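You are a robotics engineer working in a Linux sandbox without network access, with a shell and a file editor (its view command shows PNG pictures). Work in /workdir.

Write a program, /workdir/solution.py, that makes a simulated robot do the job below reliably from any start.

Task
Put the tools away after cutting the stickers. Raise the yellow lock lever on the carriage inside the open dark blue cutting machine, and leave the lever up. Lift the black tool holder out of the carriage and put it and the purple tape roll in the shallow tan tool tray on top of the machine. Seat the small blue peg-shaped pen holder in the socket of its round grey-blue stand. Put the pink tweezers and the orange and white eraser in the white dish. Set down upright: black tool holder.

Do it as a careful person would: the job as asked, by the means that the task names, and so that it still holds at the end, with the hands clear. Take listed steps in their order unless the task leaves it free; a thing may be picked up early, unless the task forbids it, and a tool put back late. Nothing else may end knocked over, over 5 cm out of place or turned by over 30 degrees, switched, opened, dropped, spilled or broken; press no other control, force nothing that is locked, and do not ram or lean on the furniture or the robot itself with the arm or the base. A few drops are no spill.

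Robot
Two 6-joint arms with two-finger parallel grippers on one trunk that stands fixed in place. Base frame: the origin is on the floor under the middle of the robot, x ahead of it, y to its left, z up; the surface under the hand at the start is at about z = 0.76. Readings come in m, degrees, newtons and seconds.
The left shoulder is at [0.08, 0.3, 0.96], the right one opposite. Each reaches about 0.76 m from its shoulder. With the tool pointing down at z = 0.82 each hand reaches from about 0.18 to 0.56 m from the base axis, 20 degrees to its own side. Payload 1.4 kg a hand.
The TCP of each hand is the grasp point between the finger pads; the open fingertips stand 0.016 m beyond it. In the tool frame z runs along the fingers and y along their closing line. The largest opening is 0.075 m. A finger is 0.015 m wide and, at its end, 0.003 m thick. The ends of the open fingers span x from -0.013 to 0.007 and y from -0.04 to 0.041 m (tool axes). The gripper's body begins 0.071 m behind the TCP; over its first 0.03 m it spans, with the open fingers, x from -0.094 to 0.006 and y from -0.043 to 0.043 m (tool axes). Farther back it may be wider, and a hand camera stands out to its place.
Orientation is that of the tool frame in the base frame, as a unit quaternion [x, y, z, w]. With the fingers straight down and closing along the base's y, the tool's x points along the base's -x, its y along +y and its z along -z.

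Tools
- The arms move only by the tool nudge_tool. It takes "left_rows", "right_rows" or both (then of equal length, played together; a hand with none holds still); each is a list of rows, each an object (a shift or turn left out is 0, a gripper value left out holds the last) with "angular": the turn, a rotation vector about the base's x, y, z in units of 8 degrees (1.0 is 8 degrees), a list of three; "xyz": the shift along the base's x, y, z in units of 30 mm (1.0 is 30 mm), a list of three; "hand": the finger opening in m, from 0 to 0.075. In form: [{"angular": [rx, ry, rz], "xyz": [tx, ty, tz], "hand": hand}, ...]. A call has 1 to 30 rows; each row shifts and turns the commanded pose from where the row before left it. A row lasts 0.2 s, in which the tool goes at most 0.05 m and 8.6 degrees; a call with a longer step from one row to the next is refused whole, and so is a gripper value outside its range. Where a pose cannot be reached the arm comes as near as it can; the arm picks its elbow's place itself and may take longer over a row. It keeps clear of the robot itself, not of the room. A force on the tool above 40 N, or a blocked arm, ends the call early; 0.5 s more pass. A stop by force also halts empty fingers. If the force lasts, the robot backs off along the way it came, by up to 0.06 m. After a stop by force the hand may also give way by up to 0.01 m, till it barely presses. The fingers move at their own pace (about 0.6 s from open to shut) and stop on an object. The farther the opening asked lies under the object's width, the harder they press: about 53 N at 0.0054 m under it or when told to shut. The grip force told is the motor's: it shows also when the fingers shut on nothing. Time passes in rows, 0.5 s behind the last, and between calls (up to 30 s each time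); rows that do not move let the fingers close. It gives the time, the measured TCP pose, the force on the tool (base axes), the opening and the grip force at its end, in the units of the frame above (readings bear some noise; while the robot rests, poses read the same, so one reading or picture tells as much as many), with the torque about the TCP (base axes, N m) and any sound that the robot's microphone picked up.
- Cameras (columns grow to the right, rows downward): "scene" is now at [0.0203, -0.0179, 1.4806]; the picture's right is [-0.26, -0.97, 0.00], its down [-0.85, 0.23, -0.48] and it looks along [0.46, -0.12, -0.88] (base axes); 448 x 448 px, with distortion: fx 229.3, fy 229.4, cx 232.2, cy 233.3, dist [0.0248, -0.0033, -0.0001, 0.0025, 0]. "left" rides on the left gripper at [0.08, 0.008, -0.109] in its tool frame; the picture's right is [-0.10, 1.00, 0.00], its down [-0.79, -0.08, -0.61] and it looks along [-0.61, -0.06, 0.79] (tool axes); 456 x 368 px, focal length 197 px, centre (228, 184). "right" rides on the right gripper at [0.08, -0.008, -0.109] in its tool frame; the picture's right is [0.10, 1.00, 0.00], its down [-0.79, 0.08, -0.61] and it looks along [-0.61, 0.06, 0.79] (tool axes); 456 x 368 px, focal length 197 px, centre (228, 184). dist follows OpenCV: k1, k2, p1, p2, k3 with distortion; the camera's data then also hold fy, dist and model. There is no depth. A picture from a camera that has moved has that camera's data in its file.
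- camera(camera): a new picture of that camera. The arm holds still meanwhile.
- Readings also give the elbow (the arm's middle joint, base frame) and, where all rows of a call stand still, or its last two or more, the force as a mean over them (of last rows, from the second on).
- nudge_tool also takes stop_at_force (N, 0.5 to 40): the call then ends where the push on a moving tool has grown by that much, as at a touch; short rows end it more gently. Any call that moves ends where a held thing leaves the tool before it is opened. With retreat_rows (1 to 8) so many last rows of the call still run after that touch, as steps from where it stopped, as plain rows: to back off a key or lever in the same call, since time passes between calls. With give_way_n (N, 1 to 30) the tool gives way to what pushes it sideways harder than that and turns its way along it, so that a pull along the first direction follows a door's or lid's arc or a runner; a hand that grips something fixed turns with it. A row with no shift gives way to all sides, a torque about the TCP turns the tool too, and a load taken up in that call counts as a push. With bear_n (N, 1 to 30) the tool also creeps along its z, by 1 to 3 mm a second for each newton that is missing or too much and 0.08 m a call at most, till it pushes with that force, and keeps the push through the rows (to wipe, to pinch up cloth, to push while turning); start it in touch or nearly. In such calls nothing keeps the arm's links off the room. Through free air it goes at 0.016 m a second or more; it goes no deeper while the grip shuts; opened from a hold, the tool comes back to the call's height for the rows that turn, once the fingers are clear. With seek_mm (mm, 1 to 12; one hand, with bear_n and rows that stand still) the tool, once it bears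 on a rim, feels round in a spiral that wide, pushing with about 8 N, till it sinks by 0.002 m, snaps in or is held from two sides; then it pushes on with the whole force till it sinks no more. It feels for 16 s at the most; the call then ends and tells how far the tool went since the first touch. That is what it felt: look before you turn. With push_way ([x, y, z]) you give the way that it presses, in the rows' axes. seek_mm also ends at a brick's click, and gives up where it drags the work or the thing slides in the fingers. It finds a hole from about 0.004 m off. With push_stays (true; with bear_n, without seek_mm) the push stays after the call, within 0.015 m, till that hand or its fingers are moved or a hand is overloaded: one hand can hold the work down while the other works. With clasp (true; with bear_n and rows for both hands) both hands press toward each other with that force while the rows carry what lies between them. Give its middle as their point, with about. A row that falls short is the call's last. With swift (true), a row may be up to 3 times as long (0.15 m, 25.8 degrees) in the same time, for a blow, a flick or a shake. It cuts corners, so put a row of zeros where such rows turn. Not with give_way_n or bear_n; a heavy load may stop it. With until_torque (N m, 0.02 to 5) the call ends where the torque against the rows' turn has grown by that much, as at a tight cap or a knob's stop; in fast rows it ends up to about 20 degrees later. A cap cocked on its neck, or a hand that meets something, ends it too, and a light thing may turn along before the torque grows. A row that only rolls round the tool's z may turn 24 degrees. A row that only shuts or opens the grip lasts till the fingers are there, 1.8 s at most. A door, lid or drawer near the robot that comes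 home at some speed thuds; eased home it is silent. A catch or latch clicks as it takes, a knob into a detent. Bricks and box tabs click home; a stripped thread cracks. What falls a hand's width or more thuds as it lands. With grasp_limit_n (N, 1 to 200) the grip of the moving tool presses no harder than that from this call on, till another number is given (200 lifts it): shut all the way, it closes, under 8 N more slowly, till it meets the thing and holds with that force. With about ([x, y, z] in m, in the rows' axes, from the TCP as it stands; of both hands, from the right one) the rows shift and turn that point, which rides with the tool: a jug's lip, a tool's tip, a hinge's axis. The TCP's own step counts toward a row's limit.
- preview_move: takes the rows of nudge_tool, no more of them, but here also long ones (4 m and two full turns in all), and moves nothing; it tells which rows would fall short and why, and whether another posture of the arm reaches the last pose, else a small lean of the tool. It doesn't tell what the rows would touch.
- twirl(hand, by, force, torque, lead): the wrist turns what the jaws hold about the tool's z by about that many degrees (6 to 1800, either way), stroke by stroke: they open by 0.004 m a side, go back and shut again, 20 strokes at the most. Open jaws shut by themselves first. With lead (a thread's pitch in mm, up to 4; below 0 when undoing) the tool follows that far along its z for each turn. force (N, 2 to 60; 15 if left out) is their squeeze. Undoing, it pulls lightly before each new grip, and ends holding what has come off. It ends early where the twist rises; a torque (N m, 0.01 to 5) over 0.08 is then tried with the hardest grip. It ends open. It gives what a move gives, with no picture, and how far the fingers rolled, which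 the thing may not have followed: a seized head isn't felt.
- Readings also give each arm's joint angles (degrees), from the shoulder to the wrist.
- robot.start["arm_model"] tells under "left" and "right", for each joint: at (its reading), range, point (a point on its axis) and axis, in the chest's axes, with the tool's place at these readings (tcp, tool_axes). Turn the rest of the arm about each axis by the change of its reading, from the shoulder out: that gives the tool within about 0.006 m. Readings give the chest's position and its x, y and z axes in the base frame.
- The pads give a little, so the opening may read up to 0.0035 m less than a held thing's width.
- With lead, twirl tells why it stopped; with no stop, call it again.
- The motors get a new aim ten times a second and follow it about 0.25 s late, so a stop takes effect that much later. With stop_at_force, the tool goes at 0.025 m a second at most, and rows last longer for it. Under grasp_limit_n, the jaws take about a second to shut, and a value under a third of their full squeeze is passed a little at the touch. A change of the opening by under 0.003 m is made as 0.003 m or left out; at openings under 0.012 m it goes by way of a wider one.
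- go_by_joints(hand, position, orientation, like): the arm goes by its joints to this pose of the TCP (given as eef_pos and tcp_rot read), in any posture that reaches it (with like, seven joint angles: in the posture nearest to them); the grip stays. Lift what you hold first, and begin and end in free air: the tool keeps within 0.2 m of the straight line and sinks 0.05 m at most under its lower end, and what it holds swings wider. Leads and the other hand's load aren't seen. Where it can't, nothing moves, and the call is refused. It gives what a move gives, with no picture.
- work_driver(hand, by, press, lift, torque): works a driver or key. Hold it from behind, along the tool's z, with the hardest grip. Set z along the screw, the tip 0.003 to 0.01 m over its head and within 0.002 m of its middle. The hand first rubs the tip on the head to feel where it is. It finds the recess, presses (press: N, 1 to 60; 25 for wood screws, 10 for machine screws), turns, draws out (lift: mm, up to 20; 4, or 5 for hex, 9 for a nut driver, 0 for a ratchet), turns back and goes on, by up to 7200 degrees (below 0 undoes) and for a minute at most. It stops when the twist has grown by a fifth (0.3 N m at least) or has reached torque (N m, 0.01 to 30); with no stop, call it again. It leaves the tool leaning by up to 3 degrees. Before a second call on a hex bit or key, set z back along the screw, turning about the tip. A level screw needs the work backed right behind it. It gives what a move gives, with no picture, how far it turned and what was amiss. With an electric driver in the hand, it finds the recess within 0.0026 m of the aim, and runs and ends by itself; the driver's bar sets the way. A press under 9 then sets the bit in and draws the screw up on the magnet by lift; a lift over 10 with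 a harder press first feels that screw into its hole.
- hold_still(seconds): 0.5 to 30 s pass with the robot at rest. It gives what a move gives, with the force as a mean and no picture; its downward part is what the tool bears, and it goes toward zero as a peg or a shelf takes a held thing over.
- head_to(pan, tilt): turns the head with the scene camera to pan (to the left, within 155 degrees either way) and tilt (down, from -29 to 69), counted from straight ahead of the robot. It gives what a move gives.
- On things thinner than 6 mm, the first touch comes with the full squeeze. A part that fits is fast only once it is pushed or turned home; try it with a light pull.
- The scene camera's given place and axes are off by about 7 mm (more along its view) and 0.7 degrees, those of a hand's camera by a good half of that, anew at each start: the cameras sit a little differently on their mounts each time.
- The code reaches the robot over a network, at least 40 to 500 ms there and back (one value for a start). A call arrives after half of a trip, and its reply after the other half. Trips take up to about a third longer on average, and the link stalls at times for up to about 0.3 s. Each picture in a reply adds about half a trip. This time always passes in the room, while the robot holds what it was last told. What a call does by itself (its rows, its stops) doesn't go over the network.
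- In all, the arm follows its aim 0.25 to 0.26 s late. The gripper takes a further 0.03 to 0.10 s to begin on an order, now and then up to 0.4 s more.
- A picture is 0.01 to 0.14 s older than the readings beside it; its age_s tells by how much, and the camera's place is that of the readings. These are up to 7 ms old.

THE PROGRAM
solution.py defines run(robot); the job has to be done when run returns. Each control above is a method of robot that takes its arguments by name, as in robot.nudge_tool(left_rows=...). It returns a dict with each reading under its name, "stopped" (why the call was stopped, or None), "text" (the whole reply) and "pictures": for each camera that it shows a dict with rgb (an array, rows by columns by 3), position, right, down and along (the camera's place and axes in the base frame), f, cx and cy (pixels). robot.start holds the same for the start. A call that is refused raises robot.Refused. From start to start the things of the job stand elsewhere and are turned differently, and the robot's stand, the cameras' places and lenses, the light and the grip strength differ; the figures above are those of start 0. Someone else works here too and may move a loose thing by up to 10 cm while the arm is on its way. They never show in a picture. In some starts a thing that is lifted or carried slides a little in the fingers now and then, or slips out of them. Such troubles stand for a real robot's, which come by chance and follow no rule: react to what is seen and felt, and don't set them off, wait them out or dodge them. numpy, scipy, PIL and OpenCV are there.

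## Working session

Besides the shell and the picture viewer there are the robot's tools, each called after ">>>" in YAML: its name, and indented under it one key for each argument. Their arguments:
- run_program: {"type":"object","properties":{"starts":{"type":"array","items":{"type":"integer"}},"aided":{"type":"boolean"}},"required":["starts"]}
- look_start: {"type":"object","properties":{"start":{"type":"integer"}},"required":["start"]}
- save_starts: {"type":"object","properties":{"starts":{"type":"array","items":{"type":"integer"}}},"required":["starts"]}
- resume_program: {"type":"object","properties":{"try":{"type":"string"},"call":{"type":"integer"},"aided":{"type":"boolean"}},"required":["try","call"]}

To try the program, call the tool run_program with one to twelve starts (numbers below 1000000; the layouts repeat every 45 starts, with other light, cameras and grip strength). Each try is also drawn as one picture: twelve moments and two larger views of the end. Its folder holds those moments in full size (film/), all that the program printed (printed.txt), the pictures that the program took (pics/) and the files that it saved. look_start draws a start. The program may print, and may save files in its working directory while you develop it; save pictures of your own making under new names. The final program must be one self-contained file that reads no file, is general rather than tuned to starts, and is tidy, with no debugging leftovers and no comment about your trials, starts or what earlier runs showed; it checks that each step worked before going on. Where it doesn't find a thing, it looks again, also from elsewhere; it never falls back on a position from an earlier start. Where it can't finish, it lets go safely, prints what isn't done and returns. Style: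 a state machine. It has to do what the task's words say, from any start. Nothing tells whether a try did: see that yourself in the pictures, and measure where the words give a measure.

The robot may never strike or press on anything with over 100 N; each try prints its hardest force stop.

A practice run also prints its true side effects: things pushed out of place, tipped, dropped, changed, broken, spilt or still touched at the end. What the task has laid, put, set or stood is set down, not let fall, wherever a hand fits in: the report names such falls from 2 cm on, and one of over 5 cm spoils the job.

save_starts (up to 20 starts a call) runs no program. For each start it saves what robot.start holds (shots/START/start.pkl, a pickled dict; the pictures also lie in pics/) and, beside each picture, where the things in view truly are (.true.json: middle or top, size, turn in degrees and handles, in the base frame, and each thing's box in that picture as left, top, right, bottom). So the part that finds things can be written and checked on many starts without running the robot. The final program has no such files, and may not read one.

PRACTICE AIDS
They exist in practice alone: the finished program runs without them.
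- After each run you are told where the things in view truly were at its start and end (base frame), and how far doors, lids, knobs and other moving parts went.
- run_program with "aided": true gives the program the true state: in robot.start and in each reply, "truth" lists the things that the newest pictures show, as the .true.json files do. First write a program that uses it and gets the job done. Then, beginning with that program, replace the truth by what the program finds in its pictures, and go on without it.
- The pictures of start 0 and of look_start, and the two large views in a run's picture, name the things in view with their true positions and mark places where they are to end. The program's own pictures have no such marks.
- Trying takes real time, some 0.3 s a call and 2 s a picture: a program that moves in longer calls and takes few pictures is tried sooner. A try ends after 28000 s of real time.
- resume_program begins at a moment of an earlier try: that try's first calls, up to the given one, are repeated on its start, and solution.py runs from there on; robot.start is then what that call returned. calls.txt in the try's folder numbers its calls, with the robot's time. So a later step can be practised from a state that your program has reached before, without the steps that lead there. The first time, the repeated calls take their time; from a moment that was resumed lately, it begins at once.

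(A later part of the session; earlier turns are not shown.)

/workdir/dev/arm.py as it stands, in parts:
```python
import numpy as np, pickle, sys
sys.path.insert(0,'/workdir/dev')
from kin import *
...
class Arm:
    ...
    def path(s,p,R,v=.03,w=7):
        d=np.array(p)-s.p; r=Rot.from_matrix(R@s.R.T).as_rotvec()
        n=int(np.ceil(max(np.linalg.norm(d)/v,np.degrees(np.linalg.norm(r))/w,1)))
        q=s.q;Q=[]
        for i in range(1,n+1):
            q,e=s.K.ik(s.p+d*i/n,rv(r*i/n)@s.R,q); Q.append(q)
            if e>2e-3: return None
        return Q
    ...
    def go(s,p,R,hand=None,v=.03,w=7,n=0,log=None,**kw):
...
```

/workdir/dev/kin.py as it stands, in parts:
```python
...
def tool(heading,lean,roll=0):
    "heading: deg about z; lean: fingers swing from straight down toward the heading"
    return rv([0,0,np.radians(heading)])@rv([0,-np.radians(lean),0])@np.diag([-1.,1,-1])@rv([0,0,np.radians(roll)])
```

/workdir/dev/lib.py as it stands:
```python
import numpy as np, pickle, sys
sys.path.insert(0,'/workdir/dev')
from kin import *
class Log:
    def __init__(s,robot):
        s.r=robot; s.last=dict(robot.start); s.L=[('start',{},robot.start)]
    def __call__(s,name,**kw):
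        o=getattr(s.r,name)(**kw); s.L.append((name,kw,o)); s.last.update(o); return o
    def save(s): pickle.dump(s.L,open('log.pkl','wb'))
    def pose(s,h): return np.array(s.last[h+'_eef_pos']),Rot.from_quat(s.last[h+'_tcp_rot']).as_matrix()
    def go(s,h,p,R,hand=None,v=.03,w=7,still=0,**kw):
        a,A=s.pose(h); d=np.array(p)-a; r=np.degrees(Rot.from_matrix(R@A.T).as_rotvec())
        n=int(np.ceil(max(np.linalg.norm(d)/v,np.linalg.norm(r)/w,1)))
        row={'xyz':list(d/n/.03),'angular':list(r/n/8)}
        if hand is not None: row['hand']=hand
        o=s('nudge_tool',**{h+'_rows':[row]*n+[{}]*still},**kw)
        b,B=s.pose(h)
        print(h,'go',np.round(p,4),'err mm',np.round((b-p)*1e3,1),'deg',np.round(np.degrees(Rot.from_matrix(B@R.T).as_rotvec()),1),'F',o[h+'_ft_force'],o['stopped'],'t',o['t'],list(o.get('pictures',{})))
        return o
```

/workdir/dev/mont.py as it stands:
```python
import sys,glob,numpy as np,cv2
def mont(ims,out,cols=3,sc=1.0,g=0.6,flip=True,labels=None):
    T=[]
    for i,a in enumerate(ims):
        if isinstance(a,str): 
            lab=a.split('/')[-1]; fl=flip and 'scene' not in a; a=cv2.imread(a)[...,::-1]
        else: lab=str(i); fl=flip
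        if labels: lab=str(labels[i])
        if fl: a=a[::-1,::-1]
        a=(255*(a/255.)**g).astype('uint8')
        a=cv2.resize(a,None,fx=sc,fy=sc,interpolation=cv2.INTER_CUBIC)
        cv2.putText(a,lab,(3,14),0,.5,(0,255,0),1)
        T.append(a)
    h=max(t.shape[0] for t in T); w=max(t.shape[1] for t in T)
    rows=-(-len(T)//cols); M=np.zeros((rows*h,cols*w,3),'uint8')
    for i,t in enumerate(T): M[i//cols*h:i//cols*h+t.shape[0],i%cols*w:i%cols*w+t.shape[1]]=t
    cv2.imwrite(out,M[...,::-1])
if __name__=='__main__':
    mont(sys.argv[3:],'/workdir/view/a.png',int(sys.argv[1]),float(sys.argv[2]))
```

View /workdir/view/a.png

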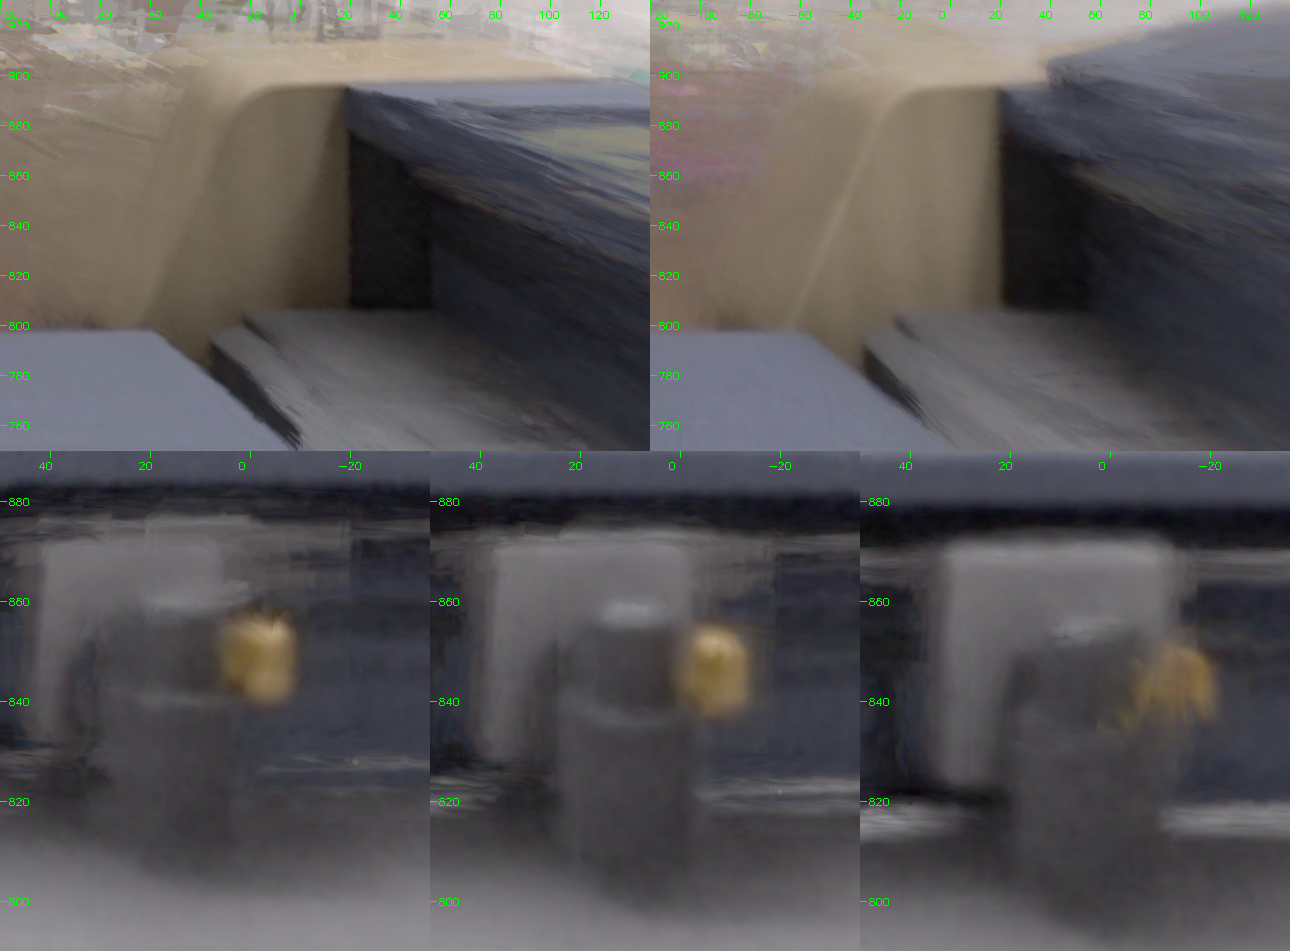

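```bash
cd /workdir; cat > dev/vis.py <<'E'
import numpy as np, cv2
from scipy.spatial.transform import Rotation
from scipy.ndimage import gaussian_filter1d
def rv(v): return Rotation.from_rotvec(v).as_matrix()
def unit(v): v=np.asarray(v,float); return v/(np.linalg.norm(v,axis=-1,keepdims=True)+1e-12)
def frame(R=None,p=(0,0,0)):
    T=np.eye(4); T[:3,3]=p
    if R is not None: T[:3,:3]=R
    return T
def inv(T): return frame(T[:3,:3].T,-T[:3,:3].T@T[:3,3])
def apply(T,P): return np.asarray(P,float)@T[:3,:3].T+T[:3,3]
def shifted(T,x,pivot):
    R=rv(x[:3]); return frame(R,pivot-R@pivot+x[3:6])@T
class Picture:
    def __init__(s,d):
        s.rgb=np.asarray(d['rgb']); s.h,s.w=s.rgb.shape[:2]
        s.T=frame(Rotation.from_matrix(np.c_[d['right'],d['down'],d['along']]).as_matrix(),d['position'])
        s.f=np.array([d['f'],d.get('fy',d['f'])]); s.c=np.array([d['cx'],d['cy']])-.5
        s.dist=np.array(d.get('dist',np.zeros(5)),float)
        s.blind=np.zeros((s.h,s.w),bool)
        g=s.rgb.astype(np.float32); 
        lum=g.mean(2)
        s.lum=lum; s.blue=g[...,2]-g[...,0]
        s.norm=1/(cv2.GaussianBlur(lum,(0,0),3)+15)
    def pix(s,C):
        n=C[...,:2]/np.maximum(C[...,2:],1e-3)
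        if s.dist.any():
            k1,k2,p1,p2,k3=s.dist; n=np.clip(n,-1.6,1.6); x,y=n[...,0],n[...,1]; r=x*x+y*y; k=1+r*(k1+r*(k2+r*k3))
            n=np.stack([x*k+2*p1*x*y+p2*(r+2*x*x),y*k+p1*(r+2*y*y)+2*p2*x*y],-1)
        return n*s.f+s.c
    def sees(s,uv,m=2):
        ok=(uv[...,0]>m)&(uv[...,0]<s.w-1-m)&(uv[...,1]>m)&(uv[...,1]<s.h-1-m)
        i=np.where(ok[...,None],uv+.5,0).astype(int)
        return ok&~s.blind[i[...,1],i[...,0]]
def sample(img,uv):
    sh=uv.shape[:-1]; m=uv.reshape(-1,2).astype(np.float32); n=len(m)
    m=np.r_[m,np.zeros((-n%1024 if n else 1024,2),np.float32)].reshape(-1,1024,2)
    out=cv2.remap(img,m,None,cv2.INTER_LINEAR,borderMode=cv2.BORDER_REPLICATE)
    return out.reshape(-1,*img.shape[2:])[:n].reshape(*sh,*img.shape[2:])
def hidden(eye,P,boxes):
    d=P-eye; d=np.where(abs(d)<1e-9,1e-9,d); out=np.zeros(len(P),bool); L=np.linalg.norm(d,axis=1)
    for lo,hi in boxes:
        a=(np.array(lo)-eye)/d; b=(np.array(hi)-eye)/d
        t0=np.minimum(a,b).max(1); t1=np.maximum(a,b).min(1)
        out|=(t0<t1)&(t1>0)&((1-t0)*L>.004)
    return out
E
cat > dev/mach.py <<'E'
import sys; sys.path.insert(0,'/workdir/dev')
from vis import *
import pickle,os
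# name, a, b, ridge
E0=[('coverback',(-58,225,795),(-58,-225,795),0),
('strip',(-196.5,208,794),(-196.5,-208,794),1),
('coverL',(-192,228,794),(-75,228,795),0),
('coverR',(-75,-228,795),(-192,-228,794),0),
('lineL',(-178,171.5,794),(-76,171.5,795),1),
('lineR',(-178,-171.5,794),(-76,-171.5,795),1),
('text',(-143.5,76,794),(-143.5,-76,794),1),
('bed',(-37,215,793),(-37,-215,793),0),
('rod',(33,150,807.5),(33,-150,807.5),1),
('lip',(17,210,877.5),(17,-210,877.5),0),
('top',(22,210,894),(22,-20,894),0),
('sideL',(20.5,229,808),(20.5,229,874),0),
('sideR',(20.5,-229,874),(20.5,-229,808),0),
('topL',(25,228,894),(115,228,895),0),
('trayF',(38,192,897),(38,8,897),0),
('trayB',(108,192,885),(108,8,885),0),
('carT',(16,29,869),(16,-7,869),0),
('carL',(15,33.5,824),(15,33.5,864),0),
('carR',(15,-11.5,864),(15,-11.5,850),0),
('padL',(-22,182,803),(-22,222,803),0),
('padR',(-22,-222,803),(-22,-182,803),0),
('panelF',(27,-45,906),(27,-215,906),0),
]
BOX=np.array([[(-13,-14,800),(13,26,853)],[(17,-14,820),(40,36,869)],[(19,-228,880),(37,228,894)],[(-25,230,760),(125,266,893)],[(-25,-266,760),(125,-230,893)],[(-50,230,760),(0,266,835)],[(-50,-266,760),(0,-230,835)],[(31,-222,897),(120,-32,905)]])/1e3
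class Model:
    def __init__(s):
        s.name=[e[0] for e in E0]; s.A=np.array([e[1] for e in E0])/1e3; s.B=np.array([e[2] for e in E0])/1e3
        s.ridge=np.array([e[3] for e in E0],bool); s.sig=np.zeros((len(E0),2))
def samples(M,pic,T,gap=7):
    "T: camera in machine frame"
    W=inv(T); t=np.linspace(0,1,120)[None,:,None]
    P=M.A[:,None]+(M.B-M.A)[:,None]*t; C=apply(W,P); uv=pic.pix(C)
    d=np.gradient(uv,axis=1); ok=pic.sees(uv,4)&(C[...,2]>.03)
    s=np.cumsum(np.linalg.norm(d,axis=2)*ok,1); ok[:,1:]&=np.diff((s/gap+.5).astype(int),axis=1)>0; ok[:,0]=False
    e,k=np.nonzero(ok); v=~hidden(T[:3,3],P[e,k],BOX); e,k=e[v],k[v]
    return e,t[0,k,0],P[e,k],unit(d[e,k])
def profiles(pic,uv,tan,R):
    o=np.arange(-R-4,R+4.01,.5); nrm=tan[:,::-1]*[-1,1]
    G=uv[:,None,None]+o[None,:,None,None]*nrm[:,None,None]+np.arange(-3,3.1,1.5)[None,None,:,None]*tan[:,None,None]
    F=sample(np.dstack([pic.lum,pic.blue]),G).mean(2)
    F=F/(gaussian_filter1d(F[...,:1],5,axis=1)+15)
    return o,nrm,F,sample(np.dstack([pic.lum,pic.blue]),G).mean(2)
def responses(M,e,raw):
    n=gaussian_filter1d(raw[...,:1],5,axis=1)+15
    step=gaussian_filter1d(raw,1.8,axis=1,order=1)*4.5
    ridge=-gaussian_filter1d(raw,2.6,axis=1,order=2,truncate=6)*14
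    return np.where(M.ridge[e,None,None],ridge,step),n
def search(M,pic,T,R):
    e,t,P,tan=samples(M,pic,T); uv=pic.pix(apply(inv(T),P))
    o,nrm,_,raw=profiles(pic,uv,tan,R)
    r,n=responses(M,e,raw); sig=M.sig[e]
    r=(r*sig[:,None]).sum(2)/(sig**2).sum(1)[:,None]; rn=r/n[...,0]
    peak=np.zeros_like(r,bool); peak[:,1:-1]=(r[:,1:-1]>r[:,:-2])&(r[:,1:-1]>=r[:,2:])
    sc=np.minimum(rn,1)*np.exp(-.5*(o/R)**2)*peak*(abs(o)<=R)
    k=np.clip(sc.argmax(1),1,len(o)-2); i=np.arange(len(k))
    a,b,c=r[i,k-1],r[i,k],r[i,k+1]; off=o[k]+.25*(a-c)/np.minimum(a-2*b+c,-1e-6)
    ok=(sc[i,k]>0)&(rn[i,k]>.35)
    return e,t,P,uv+np.clip(off,-R-1,R+1)[:,None]*nrm,nrm,ok
def track(M,pic,T0,x=None,sig=(.05,.01),Rs=(5,3,2,2),pivot=None):
    pivot=T0[:3,3]+.13*T0[:3,2] if pivot is None else pivot; x=np.zeros(6) if x is None else x.copy(); S=np.repeat(sig,3)
    for R in Rs:
        e,t,P,q,nrm,ok=search(M,pic,shifted(T0,x,pivot),R)
        if ok.sum()<10: return shifted(T0,x,pivot),0,0,None
        f=lambda x:((pic.pix(apply(inv(shifted(T0,x,pivot)),P[ok]))-q[ok])*nrm[ok]).sum(1)
        w0=1/np.sqrt(1+np.bincount(e[ok])[e[ok]]/8)
        for _ in range(3):
            r=f(x); J=np.array([(f(x+d)-r)/1e-5 for d in np.eye(6)*1e-5]).T
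            w=w0**2/(1+(r/(.25*R))**2)/.4**2; H=J.T@(w[:,None]*J)+np.diag(1/S**2)
            x=x-np.linalg.solve(H,J.T@(w*r)+x/S**2)
    r=f(x)
    return shifted(T0,x,pivot),(abs(r)<1).sum()/len(e),len(e),dict(e=e[ok],t=t[ok],q=q[ok],n=nrm[ok],r=r,cov=np.linalg.inv(H),x=x)
def overlay(M,pic,T,sc=2):
    a=(255*(pic.rgb/255.)**.6).astype('uint8'); a[pic.blind]//=2; a=cv2.resize(a,None,fx=sc,fy=sc,interpolation=cv2.INTER_CUBIC)
    e,t,P,q,nrm,ok=search(M,pic,T,2); uv=pic.pix(apply(inv(T),P)); good=ok&(np.linalg.norm(q-uv,axis=1)<1)
    for u,g in zip(uv,good): cv2.circle(a,tuple(((u+.5)*sc).astype(int)),1,(0,255,0) if g else (255,0,0),-1)
    return a
def learn(M,D):
    S=[[] for _ in M.A]
    for d in D:
        pic=d['pic']; e,t,P,tan=samples(M,pic,d['T']); o,nrm,_,raw=profiles(pic,pic.pix(apply(inv(d['T']),P)),tan,2)
        r,n=responses(M,e,raw); r=(r/n)[:,abs(o)<=(2 if not M.sig.any() else .6)]
        for k in set(e):
            m=r[e==k].mean(0); S[k].append(m[np.linalg.norm(m,axis=1).argmax()])
    for k in range(len(S)): M.sig[k]=np.median(S[k],0)
    return S
def refine(M,D,anchor=1.):
    "joint least squares of the line offsets and the camera poses"
    dirs=unit(M.B-M.A); U=unit(np.cross(dirs,[.3,.31,.9])); Wd=np.cross(dirs,U); ne=len(M.A)
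    H=np.eye(2*ne)/.004**2; g=np.zeros(2*ne); keep=[]
    for d in D:
        o=d.get('o')
        if o is None: continue
        T=d['T'];pic=d['pic'];e=o['e']; P=M.A[e]+(M.B-M.A)[e]*o['t'][:,None]; piv=T[:3,3]+.13*T[:3,2]
        f=lambda x,dP=0:((pic.pix(apply(inv(shifted(T,x,piv)),P+dP))-o['q'])*o['n']).sum(1)
        z=np.zeros(6); r=f(z); Jc=np.array([(f(dd)-r)/1e-5 for dd in np.eye(6)*1e-5]).T
        Je=np.zeros((len(e),2*ne)); i=np.arange(len(e))
        Je[i,2*e]=(f(z,U[e]*1e-5)-r)/1e-5; Je[i,2*e+1]=(f(z,Wd[e]*1e-5)-r)/1e-5
        w=1/(1+np.bincount(e)[e]/8)/(1+(r/.5)**2)/.4**2
        S=np.repeat(d['sig'],3); Hc=Jc.T@(w[:,None]*Jc)+np.diag(1/S**2); gc=Jc.T@(w*r)+o['x']/S**2; Hx=Je.T@(w[:,None]*Jc)
        H+=Je.T@(w[:,None]*Je)-Hx@np.linalg.solve(Hc,Hx.T); g+=Je.T@(w*r)-Hx@np.linalg.solve(Hc,gc)
    dx=-np.linalg.solve(H,g).reshape(-1,2); dP=U*dx[:,:1]+Wd*dx[:,1:]
    M.A=M.A+dP; M.B=M.B+dP
    return abs(dP).max()
def report(M,D):
    for k,n in enumerate(M.name):
        r=np.concatenate([d['o']['r'][d['o']['e']==k] for d in D if d.get('o')])
        pv=[np.median(d['o']['r'][d['o']['e']==k]) for d in D if d.get('o') and (d['o']['e']==k).sum()>2]
        print('%-9s'%n,np.round(M.A[k]*1e3,1),np.round(M.sig[k],2),len(r),'rms %.2f view-rms %.2f'%(np.sqrt((r**2).mean()),np.sqrt(np.mean(np.square(pv)))))
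E
cat > /tmp/m1.py <<'E'
import sys; sys.path.insert(0,'dev')
from mach import *
from mont import mont
import hough
np.set_printoptions(suppress=True,linewidth=200)
G=rv(np.radians([.54,0,-.07])); TM=frame(G,hough.O+[0,0,.83]-G@[0,0,.83])@frame(None,(0,-.002,.003))
D=[]
for v in hough.V:
    pic=Picture(dict(rgb=v['rgb'],right=v['R'][:,0],down=v['R'][:,1],along=v['R'][:,2],position=v['p'],f=v['f'],cx=228,cy=184)); pic.blind=v['mask']
    T=inv(TM)@frame(v['Rt'],v['pt']); D.append(dict(pic=pic,T=T,T0=T,sig=(.005,.002)))
M=Model(); learn(M,D)
for it in range(6):
    for d in D: d['T'],d['q'],d['n'],d['o']=track(M,d['pic'],d['T0'],sig=d['sig'],Rs=(4,3,2))
    print(refine(M,D),np.mean([d['q'] for d in D])); learn(M,D)
report(M,D); pickle.dump(M,open('dev/model.pkl','wb'))
mont([overlay(M,d['pic'],d['T'],1.3) for d in D[1::7]],'view/a.png',3,1,1)
E
python3 /tmp/m1.py
```

```text
0.004524645049472837 0.7779741733874387
0.0012570349435094847 0.9006790484905187
0.0007152015071164053 0.9121618794504025
0.0003228982871631491 0.9179451107668148
0.00018123089313590123 0.9195582125220619
0.00020704221440137814 0.920623987233963
coverback [-60.3 225.  796.3] [0.82 0.21] 1342 rms 0.27 view-rms 0.25
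strip     [-196.2  208.   794. ] [ 0.64 -0.52] 861 rms 0.08 view-rms 0.05
coverL    [-192.   228.2  794.3] [0.37 0.33] 197 rms 0.17 view-rms 0.10
coverR    [ -75.  -225.3  795.9] [0.23 0.34] 256 rms 0.21 view-rms 0.10
lineL     [-178.   172.3  795.1] [ 0.49 -0.06] 229 rms 0.10 view-rms 0.08
lineR     [-178.  -170.1  795. ] [ 0.58 -0.06] 249 rms 0.09 view-rms 0.08
text      [-143.   76.  795.] [ 0.23 -0.03] 556 rms 0.65 view-rms 0.37
bed       [-37.4 215.  792.3] [-0.88 -0.01] 1261 rms 0.22 view-rms 0.21
rod       [ 32.2 150.  807. ] [ 0.96 -0.01] 669 rms 0.24 view-rms 0.15
lip       [ 16.8 210.  876.5] [-0.48 -0.15] 1045 rms 0.63 view-rms 0.69
top       [ 26.1 210.  893.7] [-0.74 -0.1 ] 606 rms 0.16 view-rms 0.15
sideL     [ 18.3 229.5 808. ] [-0.47  0.25] 116 rms 0.36 view-rms 0.32
sideR     [  17.5 -226.4  874. ] [-0.64  0.31] 125 rms 0.48 view-rms 0.29
topL      [ 25.  230.4 894.3] [-0.31  0.33] 95 rms 0.28 view-rms 0.19
trayF     [ 40.5 192.  893.9] [-0.07  0.36] 464 rms 0.45 view-rms 0.46
trayB     [111.1 192.  888.5] [ 0.61 -0.34] 398 rms 0.17 view-rms 0.15
carT      [ 18.7  29.  867.8] [ 0.72 -0.01] 114 rms 0.51 view-rms 0.45
carL      [ 20.1  33.1 824. ] [ 0.59 -0.01] 87 rms 0.60 view-rms 0.54
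carR      [ 20.1 -13.4 864. ] [ 0.56 -0.03] 33 rms 0.46 view-rms nan
padL      [-23.8 182.  802.2] [0.57 0.  ] 110 rms 0.15 view-rms 0.10
padR      [ -24.1 -222.   802.7] [ 0.6 -0. ] 80 rms 0.16 view-rms 0.11
panelF    [ 26.8 -45.  905.7] [-0.79 -0.07] 376 rms 0.26 view-rms 0.15
numpy/_core/fromnumeric.py:3860: RuntimeWarning: Mean of empty slice.
  return _methods._mean(a, axis=axis, dtype=dtype,
numpy/_core/_methods.py:144: RuntimeWarning: invalid value encountered in scalar divide
  ret = ret.dtype.type(ret / rcount)
```

View /workdir/view/a.png

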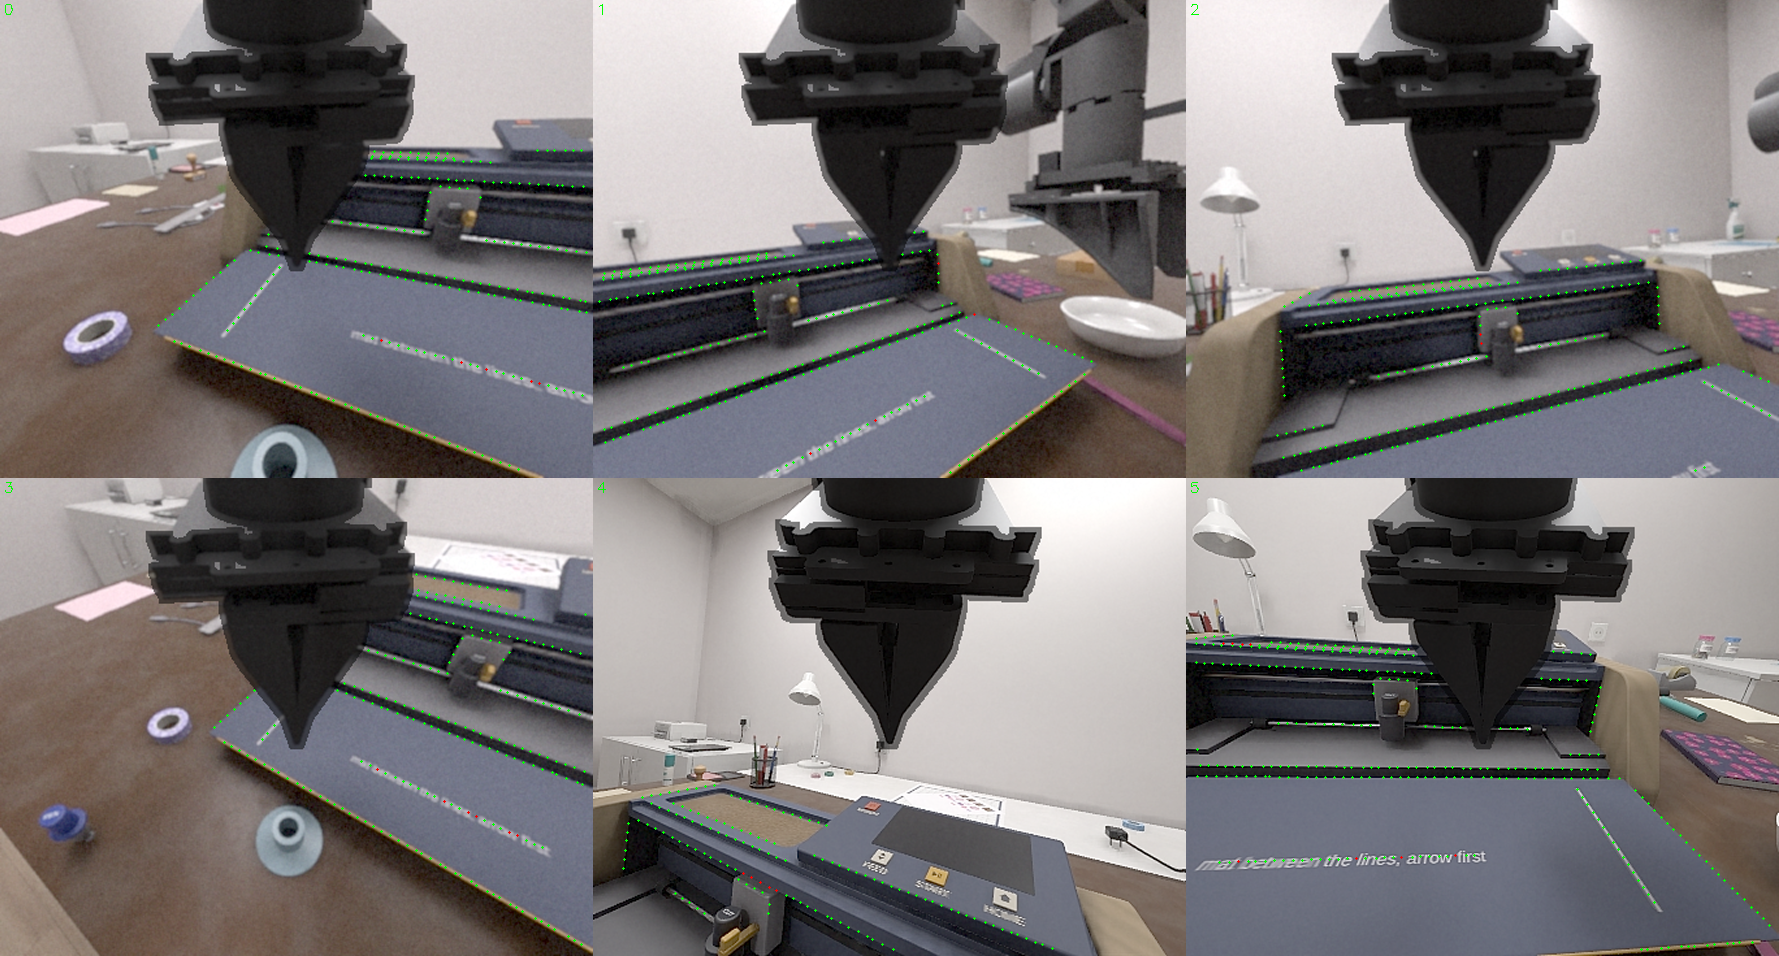

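```bash
cd /workdir; cat > dev/truth.py <<'E'
import json,pickle,numpy as np,glob
def layout(s):
    T={}
    for k in (s%45,s%45+45):
        for f in glob.glob(f'/workdir/shots/{k}/pics/*.true.json'):
            for t in json.load(open(f))['things']:
                if 'centre' in t or t['name'] not in T: T[t['name']]=t
    return T
def machine(T):
    h=T['contour holder']; a=np.radians(h['yaw']+90); c,s=np.cos(a),np.sin(a)
    M=np.eye(4); M[:2,:2]=[[c,-s],[s,c]]; M[:2,3]=np.array(h['centre'][:2])-M[:2,:2]@[0,.01]
    return M
E
cat > solution.py <<'E'
import sys,os
sys.path.insert(0,'/workdir/dev')
from arm import *
from truth import *
def run(robot):
    L=Log(robot); out=open('out.txt','w'); rng=np.random.default_rng(int(robot.start['head pan, tilt'][1]*100))
    T={t['name']:t for t in robot.start['truth']}; M=machine(T); H=np.array(T['contour holder']['centre'])
    A={h:Arm(L,h) for h in ('left','right')}
    def cam(h,tag): o=L('camera',camera=h); o['tag']=tag
    for h,sg in (('left',1),('right',-1)):
        a=A[h]; a.go(a.p+[0,0,.1],a.R); a.go([.45,sg*.33,1.1],tool(0,60)); cam(h,'f75')
        for w in (40,20,0): L('nudge_tool',**{h+'_rows':[{'hand':w/1e3}]}); cam(h,'f%d'%w)
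        a.go([.2,sg*.55,1.0],tool(sg*60,10),hand=.075)
    L('head_to',pan=0,tilt=55); cam('scene','park')
    for h,sg,obs in (('left',1,['washi tape','pen holder','holder stand']),('right',-1,['craft tweezers','eraser','sorting dish'])):
        a=A[h]; a.go([.38,sg*.3,1.0],tool(0,10)); k=0; n=0
        while k<9 and n<300:
            n+=1
            l=rng.uniform(-5,70); hd=rng.uniform(-40,40)
            p=np.array([H[0]+rng.uniform(-.25,-.06),H[1]+sg*rng.uniform(-.05,.2),rng.uniform(.89,1.03)])
            if p[2]>.98: p[0]+=.08
            if p[2]<.95 and p[0]>H[0]-.09: continue
            if a.go(p,tool(hd,l),hand=.04) is None: continue
            cam(h,'machine'); k+=1
        if h=='left':
            a.go(H+[-.12,0.02,.09],tool(-15,50))
            for d,hd,l in (((-.07,0,.04),-15,55),((-.04,0,.03),-20,55),((-.04,0,.025),0,58),((-.05,0,.1),-10,60),((0.02,.1,.13),-10,65)):
                if a.go(H+d,tool(hd,l),hand=.03) is not None: cam(h,'near')
        a.go([.38,sg*.3,.98],tool(0,10),hand=.075)
        for o in obs:
            if o not in T: continue
            c=np.array(T[o].get('centre',T[o].get('top'))); b=np.degrees(np.arctan2(c[1]-sg*.3,c[0]-.06)); k=0
            for dz in (.13,.08,.055):
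                for n in range(60):
                    l=rng.uniform(-15,35); hd=b+rng.uniform(-50,50); R=tool(hd,l)
                    p=np.r_[c[:2],.77+dz+(.025 if o in('sorting dish','pen holder') else 0)]-.02*R[:,2]*[1,1,0]
                    if a.path(p,R) is None: continue
                    if dz==.13 and a.path(np.r_[p[:2],.95],R) is not None: a.go(np.r_[p[:2],.95],R)
                    if a.go(p,R) is not None: cam(h,o); break
            a.go(np.r_[a.p[:2],.95],a.R)
        a.go([.2,sg*.55,1.0],tool(sg*60,10))
    cam('scene','end')
    L.save()
E
```

```text
(no output)
```

>>> run_program:
  starts: [29,7,23,3,37,30]
  aided: true

```text
start 29: the program ran to its end; ended at 156 s after 124 calls; force stops 0; side effects: none; picture: runs/008_start29/film.png
truly, at the start (base frame, m): washi tape middle [0.443, 0.504, 0.767], turned 9.0 degrees; plotter tool tray top [0.703, 0.15, 0.886], turned -90.0 degrees; holder lock lever middle [0.628, 0.046, 0.84], turned to 0.0 degrees (shut 0.0, open 75.0); contour holder middle [0.629, 0.06, 0.829], turned -90.0 degrees; pen holder middle [0.412, 0.338, 0.785], turned -70.0 degrees; holder stand top [0.39, 0.15, 0.764], turned -90.0 degrees; craft tweezers middle [0.324, -0.214, 0.761], turned 35.0 degrees; sorting dish middle [0.478, -0.361, 0.781], turned -46.0 degrees; eraser middle [0.31, -0.376, 0.766], turned -106.0 degrees; tweezer leg middle [0.318, -0.218, 0.765], turned to -0.0 degrees (shut 0.0, open 3.0); holder stand middle [0.39, 0.15, 0.775], turned -90.0 degrees; plotter front cover middle [0.496, 0.05, 0.783], turned to 119.6 degrees (shut 0.0, open 120.0); notebook cover middle [0.662, -0.408, 0.772], turned to -0.0 degrees (shut 0.0, open 180.0); flowered notebook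 middle [0.662, -0.408, 0.765], turned -104.0 degrees; home key middle [0.671, -0.132, 0.91], slid to -0.0 (shut 0.0, open 0.002); start key middle [0.671, -0.09, 0.91], slid to -0.0 (shut 0.0, open 0.002)
truly, at the end (base frame, m): washi tape middle [0.443, 0.504, 0.767], turned 9.0 degrees; plotter tool tray top [0.703, 0.15, 0.886], turned -90.0 degrees; holder lock lever middle [0.628, 0.046, 0.84], turned to 0.0 degrees (shut 0.0, open 75.0); contour holder middle [0.629, 0.06, 0.829], turned -90.0 degrees; pen holder middle [0.412, 0.338, 0.785], turned -70.0 degrees; holder stand top [0.39, 0.15, 0.764], turned -90.0 degrees; sorting dish middle [0.478, -0.361, 0.781], turned -46.0 degrees; eraser middle [0.31, -0.376, 0.766], turned -106.0 degrees; tweezer leg middle [0.318, -0.218, 0.765], turned to -0.0 degrees (shut 0.0, open 3.0)
truly, parts that move: holder lock lever turns from 0 (shut) to 75 (open) degrees: 0 at the start, 0 to 0 on the way, 0 at the end; tweezer leg turns from 0 (shut) to 3 (open) degrees: -0 at the start, -0 to -0 on the way, -0 at the end; plotter front cover turns from 0 (shut) to 120 (open) degrees: 119.6 at the start, 119.6 to 119.6 on the way, 119.6 at the end; notebook cover turns from 0 (shut) to 180 (open) degrees: -0 at the start, -0 to -0 on the way, -0 at the end; home key slides from 0 (shut) to 2 (open) mm: -0 at the start, -0 to -0 on the way, -0 at the end; start key slides from 0 (shut) to 2 (open) mm: -0 at the start, -0 to -0 on the way, -0 at the end; feed key slides from 0 (shut) to 2 (open) mm: -0 at the start, -0 to -0 on the way, -0 at the end; plotter control panel turns from 12 (shut) to 62 (open) degrees: 12 at the start, 12 to 12 on the way, 12 at the end

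start 7: the program ran to its end; ended at 168 s after 121 calls; force stops 0; side effects: none; picture: runs/008_start7/film.png
truly, at the start (base frame, m): washi tape middle [0.464, 0.474, 0.767], turned 81.0 degrees; plotter tool tray top [0.753, 0.15, 0.886], turned -90.0 degrees; holder lock lever middle [0.678, 0.046, 0.84], turned to 0.0 degrees (shut 0.0, open 75.0); contour holder middle [0.679, 0.06, 0.829], turned -90.0 degrees; pen holder middle [0.438, 0.232, 0.785], turned 30.0 degrees; holder stand top [0.44, 0.15, 0.764], turned -90.0 degrees; craft tweezers middle [0.441, -0.046, 0.761], turned -93.0 degrees; sorting dish middle [0.495, -0.294, 0.781], turned 115.0 degrees; eraser middle [0.359, -0.19, 0.766], turned -161.0 degrees; holder stand middle [0.44, 0.15, 0.775], turned -90.0 degrees; tweezer leg middle [0.441, -0.039, 0.765], turned to -0.0 degrees (shut 0.0, open 3.0); plotter front cover middle [0.546, 0.05, 0.783], turned to 119.6 degrees (shut 0.0, open 120.0); notebook cover middle [0.712, -0.408, 0.772], turned to -0.0 degrees (shut 0.0, open 180.0); flowered notebook middle [0.712, -0.408, 0.765], turned -104.0 degrees; start key middle [0.721, -0.09, 0.91], slid to -0.0 (shut 0.0, open 0.002); plotter carriage middle [0.701, 0.059, 0.837], slid to 0.09 (shut -0.052, open 0.252)
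truly, at the end (base frame, m): washi tape middle [0.464, 0.474, 0.767], turned 81.0 degrees; plotter tool tray top [0.753, 0.15, 0.886], turned -90.0 degrees; contour holder middle [0.679, 0.06, 0.829], turned -90.0 degrees; pen holder middle [0.438, 0.232, 0.785], turned 30.0 degrees; holder stand top [0.44, 0.15, 0.764], turned -90.0 degrees; sorting dish middle [0.495, -0.294, 0.781], turned 115.0 degrees; eraser middle [0.359, -0.19, 0.766], turned -161.0 degrees
truly, parts that move: holder lock lever turns from 0 (shut) to 75 (open) degrees: 0 at the start, 0 to 0 on the way, 0 at the end; tweezer leg turns from 0 (shut) to 3 (open) degrees: -0 at the start, -0 to -0 on the way, -0 at the end; plotter front cover turns from 0 (shut) to 120 (open) degrees: 119.6 at the start, 119.6 to 119.6 on the way, 119.6 at the end; notebook cover turns from 0 (shut) to 180 (open) degrees: -0 at the start, -0 to -0 on the way, -0 at the end; start key slides from 0 (shut) to 2 (open) mm: -0 at the start, -0 to -0 on the way, -0 at the end; plotter carriage slides from -52 (shut) to 252 (open) mm: 90 at the start, 90 to 90 on the way, 90 at the end; feed key slides from 0 (shut) to 2 (open) mm: -0 at the start, -0 to -0 on the way, -0 at the end; home key slides from 0 (shut) to 2 (open) mm: -0 at the start, -0 to -0 on the way, -0 at the end

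start 23: the program ran to its end; ended at 199 s after 123 calls; force stops 0; side effects: none; picture: runs/008_start23/film.png
truly, at the start (base frame, m): washi tape middle [0.495, 0.249, 0.767], turned -162.0 degrees; plotter tool tray top [0.703, 0.05, 0.886], turned -90.0 degrees; holder lock lever middle [0.628, -0.054, 0.84], turned to 0.0 degrees (shut 0.0, open 75.0); contour holder middle [0.629, -0.04, 0.829], turned -90.0 degrees; pen holder middle [0.299, 0.172, 0.772], turned -68.0 degrees; holder stand top [0.39, 0.05, 0.764], turned -90.0 degrees; craft tweezers middle [0.34, -0.079, 0.761], turned -73.0 degrees; sorting dish middle [0.449, -0.406, 0.781], turned 179.0 degrees; eraser middle [0.335, -0.357, 0.766], turned 52.0 degrees; tweezer leg middle [0.337, -0.072, 0.765], turned to -0.0 degrees (shut 0.0, open 3.0); holder stand middle [0.39, 0.05, 0.775], turned -90.0 degrees; plotter front cover middle [0.496, -0.05, 0.783], turned to 119.6 degrees (shut 0.0, open 120.0); feed key middle [0.671, -0.148, 0.91], slid to -0.0 (shut 0.0, open 0.002); data lead connector middle [0.607, 0.514, 0.764], turned 117.0 degrees; plotter control panel middle [0.703, -0.176, 0.911], turned to 12.0 degrees (shut 12.0, open 62.0); data lead middle [0.685, 0.419, 0.763]
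truly, at the end (base frame, m): washi tape middle [0.495, 0.249, 0.767], turned -162.0 degrees; plotter tool tray top [0.703, 0.05, 0.886], turned -90.0 degrees; contour holder middle [0.629, -0.04, 0.829], turned -90.0 degrees; pen holder middle [0.299, 0.172, 0.772], turned -68.0 degrees; holder stand top [0.39, 0.05, 0.764], turned -90.0 degrees; craft tweezers middle [0.34, -0.079, 0.761], turned -73.0 degrees; sorting dish middle [0.449, -0.406, 0.781], turned 179.0 degrees; eraser middle [0.335, -0.357, 0.766], turned 52.0 degrees
truly, parts that move: holder lock lever turns from 0 (shut) to 75 (open) degrees: 0 at the start, 0 to 0 on the way, 0 at the end; tweezer leg turns from 0 (shut) to 3 (open) degrees: -0 at the start, -0 to -0 on the way, -0 at the end; plotter front cover turns from 0 (shut) to 120 (open) degrees: 119.6 at the start, 119.6 to 119.6 on the way, 119.6 at the end; feed key slides from 0 (shut) to 2 (open) mm: -0 at the start, -0 to -0 on the way, -0 at the end; plotter control panel turns from 12 (shut) to 62 (open) degrees: 12 at the start, 12 to 12 on the way, 12 at the end; notebook cover turns from 0 (shut) to 180 (open) degrees: -0 at the start, -0 to -0 on the way, -0 at the end; plotter carriage slides from -52 (shut) to 252 (open) mm: 90 at the start, 90 to 90 on the way, 90 at the end; home key slides from 0 (shut) to 2 (open) mm: -0 at the start, -0 to -0 on the way, -0 at the end

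start 3: the program ran to its end; ended at 180 s after 120 calls; force stops 0; side effects: none; picture: runs/008_start3/film.png
truly, at the start (base frame, m): washi tape middle [0.427, 0.295, 0.767], turned 25.0 degrees; plotter tool tray top [0.753, 0.1, 0.886], turned -90.0 degrees; holder lock lever middle [0.678, -0.004, 0.84], turned to 0.0 degrees (shut 0.0, open 75.0); contour holder middle [0.679, 0.01, 0.829], turned -90.0 degrees; pen holder middle [0.349, 0.241, 0.785], turned 82.0 degrees; holder stand top [0.44, 0.1, 0.764], turned -90.0 degrees; craft tweezers middle [0.383, -0.23, 0.761], turned 97.0 degrees; sorting dish middle [0.504, -0.373, 0.781], turned -180.0 degrees; eraser middle [0.356, -0.423, 0.766], turned -34.0 degrees; tweezer leg middle [0.384, -0.238, 0.765], turned to -0.0 degrees (shut 0.0, open 3.0); holder stand middle [0.44, 0.1, 0.775], turned -90.0 degrees; plotter front cover middle [0.546, 0.0, 0.783], turned to 119.6 degrees (shut 0.0, open 120.0); start key middle [0.721, -0.14, 0.91], slid to -0.0 (shut 0.0, open 0.002); notebook cover middle [0.712, -0.458, 0.772], turned to -0.0 degrees (shut 0.0, open 180.0); feed key middle [0.721, -0.098, 0.91], slid to -0.0 (shut 0.0, open 0.002); data lead connector middle [0.657, 0.564, 0.764], turned 117.0 degrees
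truly, at the end (base frame, m): washi tape middle [0.427, 0.295, 0.767], turned 25.0 degrees; plotter tool tray top [0.753, 0.1, 0.886], turned -90.0 degrees; holder lock lever middle [0.678, -0.004, 0.84], turned to 0.0 degrees (shut 0.0, open 75.0); contour holder middle [0.679, 0.01, 0.829], turned -90.0 degrees; pen holder middle [0.349, 0.241, 0.785], turned 82.0 degrees; holder stand top [0.44, 0.1, 0.764], turned -90.0 degrees; sorting dish middle [0.504, -0.373, 0.781], turned -180.0 degrees; eraser middle [0.389, -0.355, 0.766], turned -33.0 degrees; tweezer leg middle [0.384, -0.238, 0.765], turned to -0.0 degrees (shut 0.0, open 3.0)
truly, parts that move: holder lock lever turns from 0 (shut) to 75 (open) degrees: 0 at the start, 0 to 0 on the way, 0 at the end; tweezer leg turns from 0 (shut) to 3 (open) degrees: -0 at the start, -0 to -0 on the way, -0 at the end; plotter front cover turns from 0 (shut) to 120 (open) degrees: 119.6 at the start, 119.6 to 119.6 on the way, 119.6 at the end; start key slides from 0 (shut) to 2 (open) mm: -0 at the start, -0 to -0 on the way, -0 at the end; notebook cover turns from 0 (shut) to 180 (open) degrees: -0 at the start, -0 to -0 on the way, -0 at the end; feed key slides from 0 (shut) to 2 (open) mm: -0 at the start, -0 to -0 on the way, -0 at the end; plotter control panel turns from 12 (shut) to 62 (open) degrees: 12 at the start, 12 to 12 on the way, 12 at the end; home key slides from 0 (shut) to 2 (open) mm: -0 at the start, -0 to -0 on the way, -0 at the end

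start 37: the program ran to its end; ended at 142 s after 121 calls; force stops 0; side effects: none; picture: runs/008_start37/film.png
truly, at the start (base frame, m): washi tape middle [0.61, 0.397, 0.767], turned -120.0 degrees; plotter tool tray top [0.753, 0.1, 0.886], turned -90.0 degrees; holder lock lever middle [0.678, -0.004, 0.84], turned to 0.0 degrees (shut 0.0, open 75.0); contour holder middle [0.679, 0.01, 0.829], turned -90.0 degrees; pen holder middle [0.372, 0.242, 0.785], turned -93.0 degrees; holder stand top [0.44, 0.1, 0.764], turned -90.0 degrees; craft tweezers middle [0.377, -0.217, 0.761], turned 30.0 degrees; sorting dish middle [0.512, -0.363, 0.781], turned 152.0 degrees; eraser middle [0.373, -0.391, 0.766], turned 22.0 degrees; tweezer leg middle [0.371, -0.221, 0.765], turned to -0.0 degrees (shut 0.0, open 3.0); plotter front cover middle [0.546, 0.0, 0.783], turned to 119.6 degrees (shut 0.0, open 120.0); data lead connector middle [0.657, 0.564, 0.764], turned 117.0 degrees; notebook cover middle [0.712, -0.458, 0.772], turned to -0.0 degrees (shut 0.0, open 180.0); flowered notebook middle [0.712, -0.458, 0.765], turned -104.0 degrees; feed key middle [0.721, -0.098, 0.91], slid to -0.0 (shut 0.0, open 0.002); plotter control panel middle [0.753, -0.126, 0.911], turned to 12.0 degrees (shut 12.0, open 62.0)
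truly, at the end (base frame, m): washi tape middle [0.61, 0.397, 0.767], turned -120.0 degrees; plotter tool tray top [0.753, 0.1, 0.886], turned -90.0 degrees; contour holder middle [0.679, 0.01, 0.829], turned -90.0 degrees; pen holder middle [0.372, 0.242, 0.785], turned -93.0 degrees; holder stand top [0.44, 0.1, 0.764], turned -90.0 degrees; craft tweezers middle [0.377, -0.217, 0.761], turned 30.0 degrees; sorting dish middle [0.512, -0.363, 0.781], turned 152.0 degrees; eraser middle [0.373, -0.391, 0.766], turned 22.0 degrees; tweezer leg middle [0.371, -0.221, 0.765], turned to -0.0 degrees (shut 0.0, open 3.0)
truly, parts that move: holder lock lever turns from 0 (shut) to 75 (open) degrees: 0 at the start, 0 to 0 on the way, 0 at the end; tweezer leg turns from 0 (shut) to 3 (open) degrees: -0 at the start, -0 to -0 on the way, -0 at the end; plotter front cover turns from 0 (shut) to 120 (open) degrees: 119.6 at the start, 119.6 to 119.6 on the way, 119.6 at the end; notebook cover turns from 0 (shut) to 180 (open) degrees: -0 at the start, -0 to -0 on the way, -0 at the end; feed key slides from 0 (shut) to 2 (open) mm: -0 at the start, -0 to -0 on the way, -0 at the end; plotter control panel turns from 12 (shut) to 62 (open) degrees: 12 at the start, 12 to 12 on the way, 12 at the end; home key slides from 0 (shut) to 2 (open) mm: -0 at the start, -0 to -0 on the way, -0 at the end; start key slides from 0 (shut) to 2 (open) mm: -0 at the start, -0 to -0 on the way, -0 at the end

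start 30: the program ran to its end; ended at 174 s after 123 calls; force stops 0; side effects: none; picture: runs/008_start30/film.png
truly, at the start (base frame, m): washi tape middle [0.411, 0.407, 0.767], turned 32.0 degrees; plotter tool tray top [0.653, 0.1, 0.886], turned -90.0 degrees; holder lock lever middle [0.578, -0.004, 0.84], turned to 0.0 degrees (shut 0.0, open 75.0); contour holder middle [0.579, 0.01, 0.829], turned -90.0 degrees; pen holder middle [0.387, 0.316, 0.785], turned -117.0 degrees; holder stand top [0.34, 0.1, 0.764], turned -90.0 degrees; craft tweezers middle [0.345, -0.131, 0.761], turned 79.0 degrees; sorting dish middle [0.445, -0.366, 0.781], turned 175.0 degrees; eraser middle [0.327, -0.38, 0.766], turned 102.0 degrees; tweezer leg middle [0.344, -0.138, 0.765], turned to -0.0 degrees (shut 0.0, open 3.0); holder stand middle [0.34, 0.1, 0.775], turned -90.0 degrees; start key middle [0.621, -0.14, 0.91], slid to -0.0 (shut 0.0, open 0.002); notebook cover middle [0.612, -0.458, 0.772], turned to -0.0 degrees (shut 0.0, open 180.0); flowered notebook middle [0.612, -0.458, 0.765], turned -104.0 degrees; feed key middle [0.621, -0.098, 0.91], slid to -0.0 (shut 0.0, open 0.002); plotter control panel middle [0.653, -0.126, 0.911], turned to 12.0 degrees (shut 12.0, open 62.0)
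truly, at the end (base frame, m): washi tape middle [0.411, 0.407, 0.767], turned 32.0 degrees; plotter tool tray top [0.653, 0.1, 0.886], turned -90.0 degrees; contour holder middle [0.579, 0.01, 0.829], turned -90.0 degrees; pen holder middle [0.387, 0.316, 0.785], turned -117.0 degrees; holder stand top [0.34, 0.1, 0.764], turned -90.0 degrees; sorting dish middle [0.445, -0.366, 0.781], turned 175.0 degrees; eraser middle [0.327, -0.38, 0.766], turned 102.0 degrees; data lead connector middle [0.557, 0.564, 0.764], turned 117.0 degrees
truly, parts that move: holder lock lever turns from 0 (shut) to 75 (open) degrees: 0 at the start, 0 to 0 on the way, 0 at the end; tweezer leg turns from 0 (shut) to 3 (open) degrees: -0 at the start, -0 to -0 on the way, -0 at the end; start key slides from 0 (shut) to 2 (open) mm: -0 at the start, -0 to -0 on the way, -0 at the end; notebook cover turns from 0 (shut) to 180 (open) degrees: -0 at the start, -0 to -0 on the way, -0 at the end; feed key slides from 0 (shut) to 2 (open) mm: -0 at the start, -0 to -0 on the way, -0 at the end; plotter control panel turns from 12 (shut) to 62 (open) degrees: 12 at the start, 12 to 12 on the way, 12 at the end; plotter front cover turns from 0 (shut) to 120 (open) degrees: 119.6 at the start, 119.6 to 119.6 on the way, 119.6 at the end; power key slides from 0 (shut) to 2 (open) mm: -0 at the start, -0 to -0 on the way, -0 at the end
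```

```bash
cd /workdir; cat > dev/data.py <<'E'
import sys; sys.path.insert(0,'/workdir/dev')
from vis import *
from truth import *
import pickle
def load(run):
    L=pickle.load(open(run+'/log.pkl','rb')); V=[]; last=dict(L[0][2])
    for n,kw,o in L[1:]:
        last.update(o)
        if n=='camera':
            h=kw['camera']; d=dict(h=h,raw=o['pictures'][h],pic=Picture(o['pictures'][h]),tag=o.get('tag'),truth={t['name']:t for t in o.get('truth',[])})
            if h!='scene':
                d['tool']=frame(Rotation.from_quat(last[h+'_tcp_rot']).as_matrix(),last[h+'_eef_pos']); d['w']=last[h+'_gripper_width']; d['q']=np.radians(last[h+'_joint angles'])[[0,1,3,4,5,6]]
            V.append(d)
    return V,L[0][2]
E
cat > /tmp/v.py <<'E'
import sys; sys.path.insert(0,'dev')
from data import *
from mont import mont
ims=[]
for o in ['washi tape','pen holder','holder stand','craft tweezers','eraser','sorting dish']:
  for s in (29,7,23,37,30):
    V,st=load(f'runs/008_start{s}'); v=[v for v in V if v['tag']==o]
    if not v: ims.append(np.zeros((10,10,3),'uint8')); continue
    v=v[-1]; t=layout(s)[o]; u=v['pic'].pix(apply(inv(v['pic'].T),t.get('centre',t.get('top'))))
    r={'craft tweezers':80,'sorting dish':90}.get(o,50)
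    ims.append(cv2.resize(cv2.getRectSubPix(v['pic'].rgb,(2*r,2*r),tuple(np.round(u)+.5)),(260,260),interpolation=cv2.INTER_CUBIC))
mont(ims,'view/a.png',5,1,.8)
E
python3 /tmp/v.py
```

```text
(no output)
```

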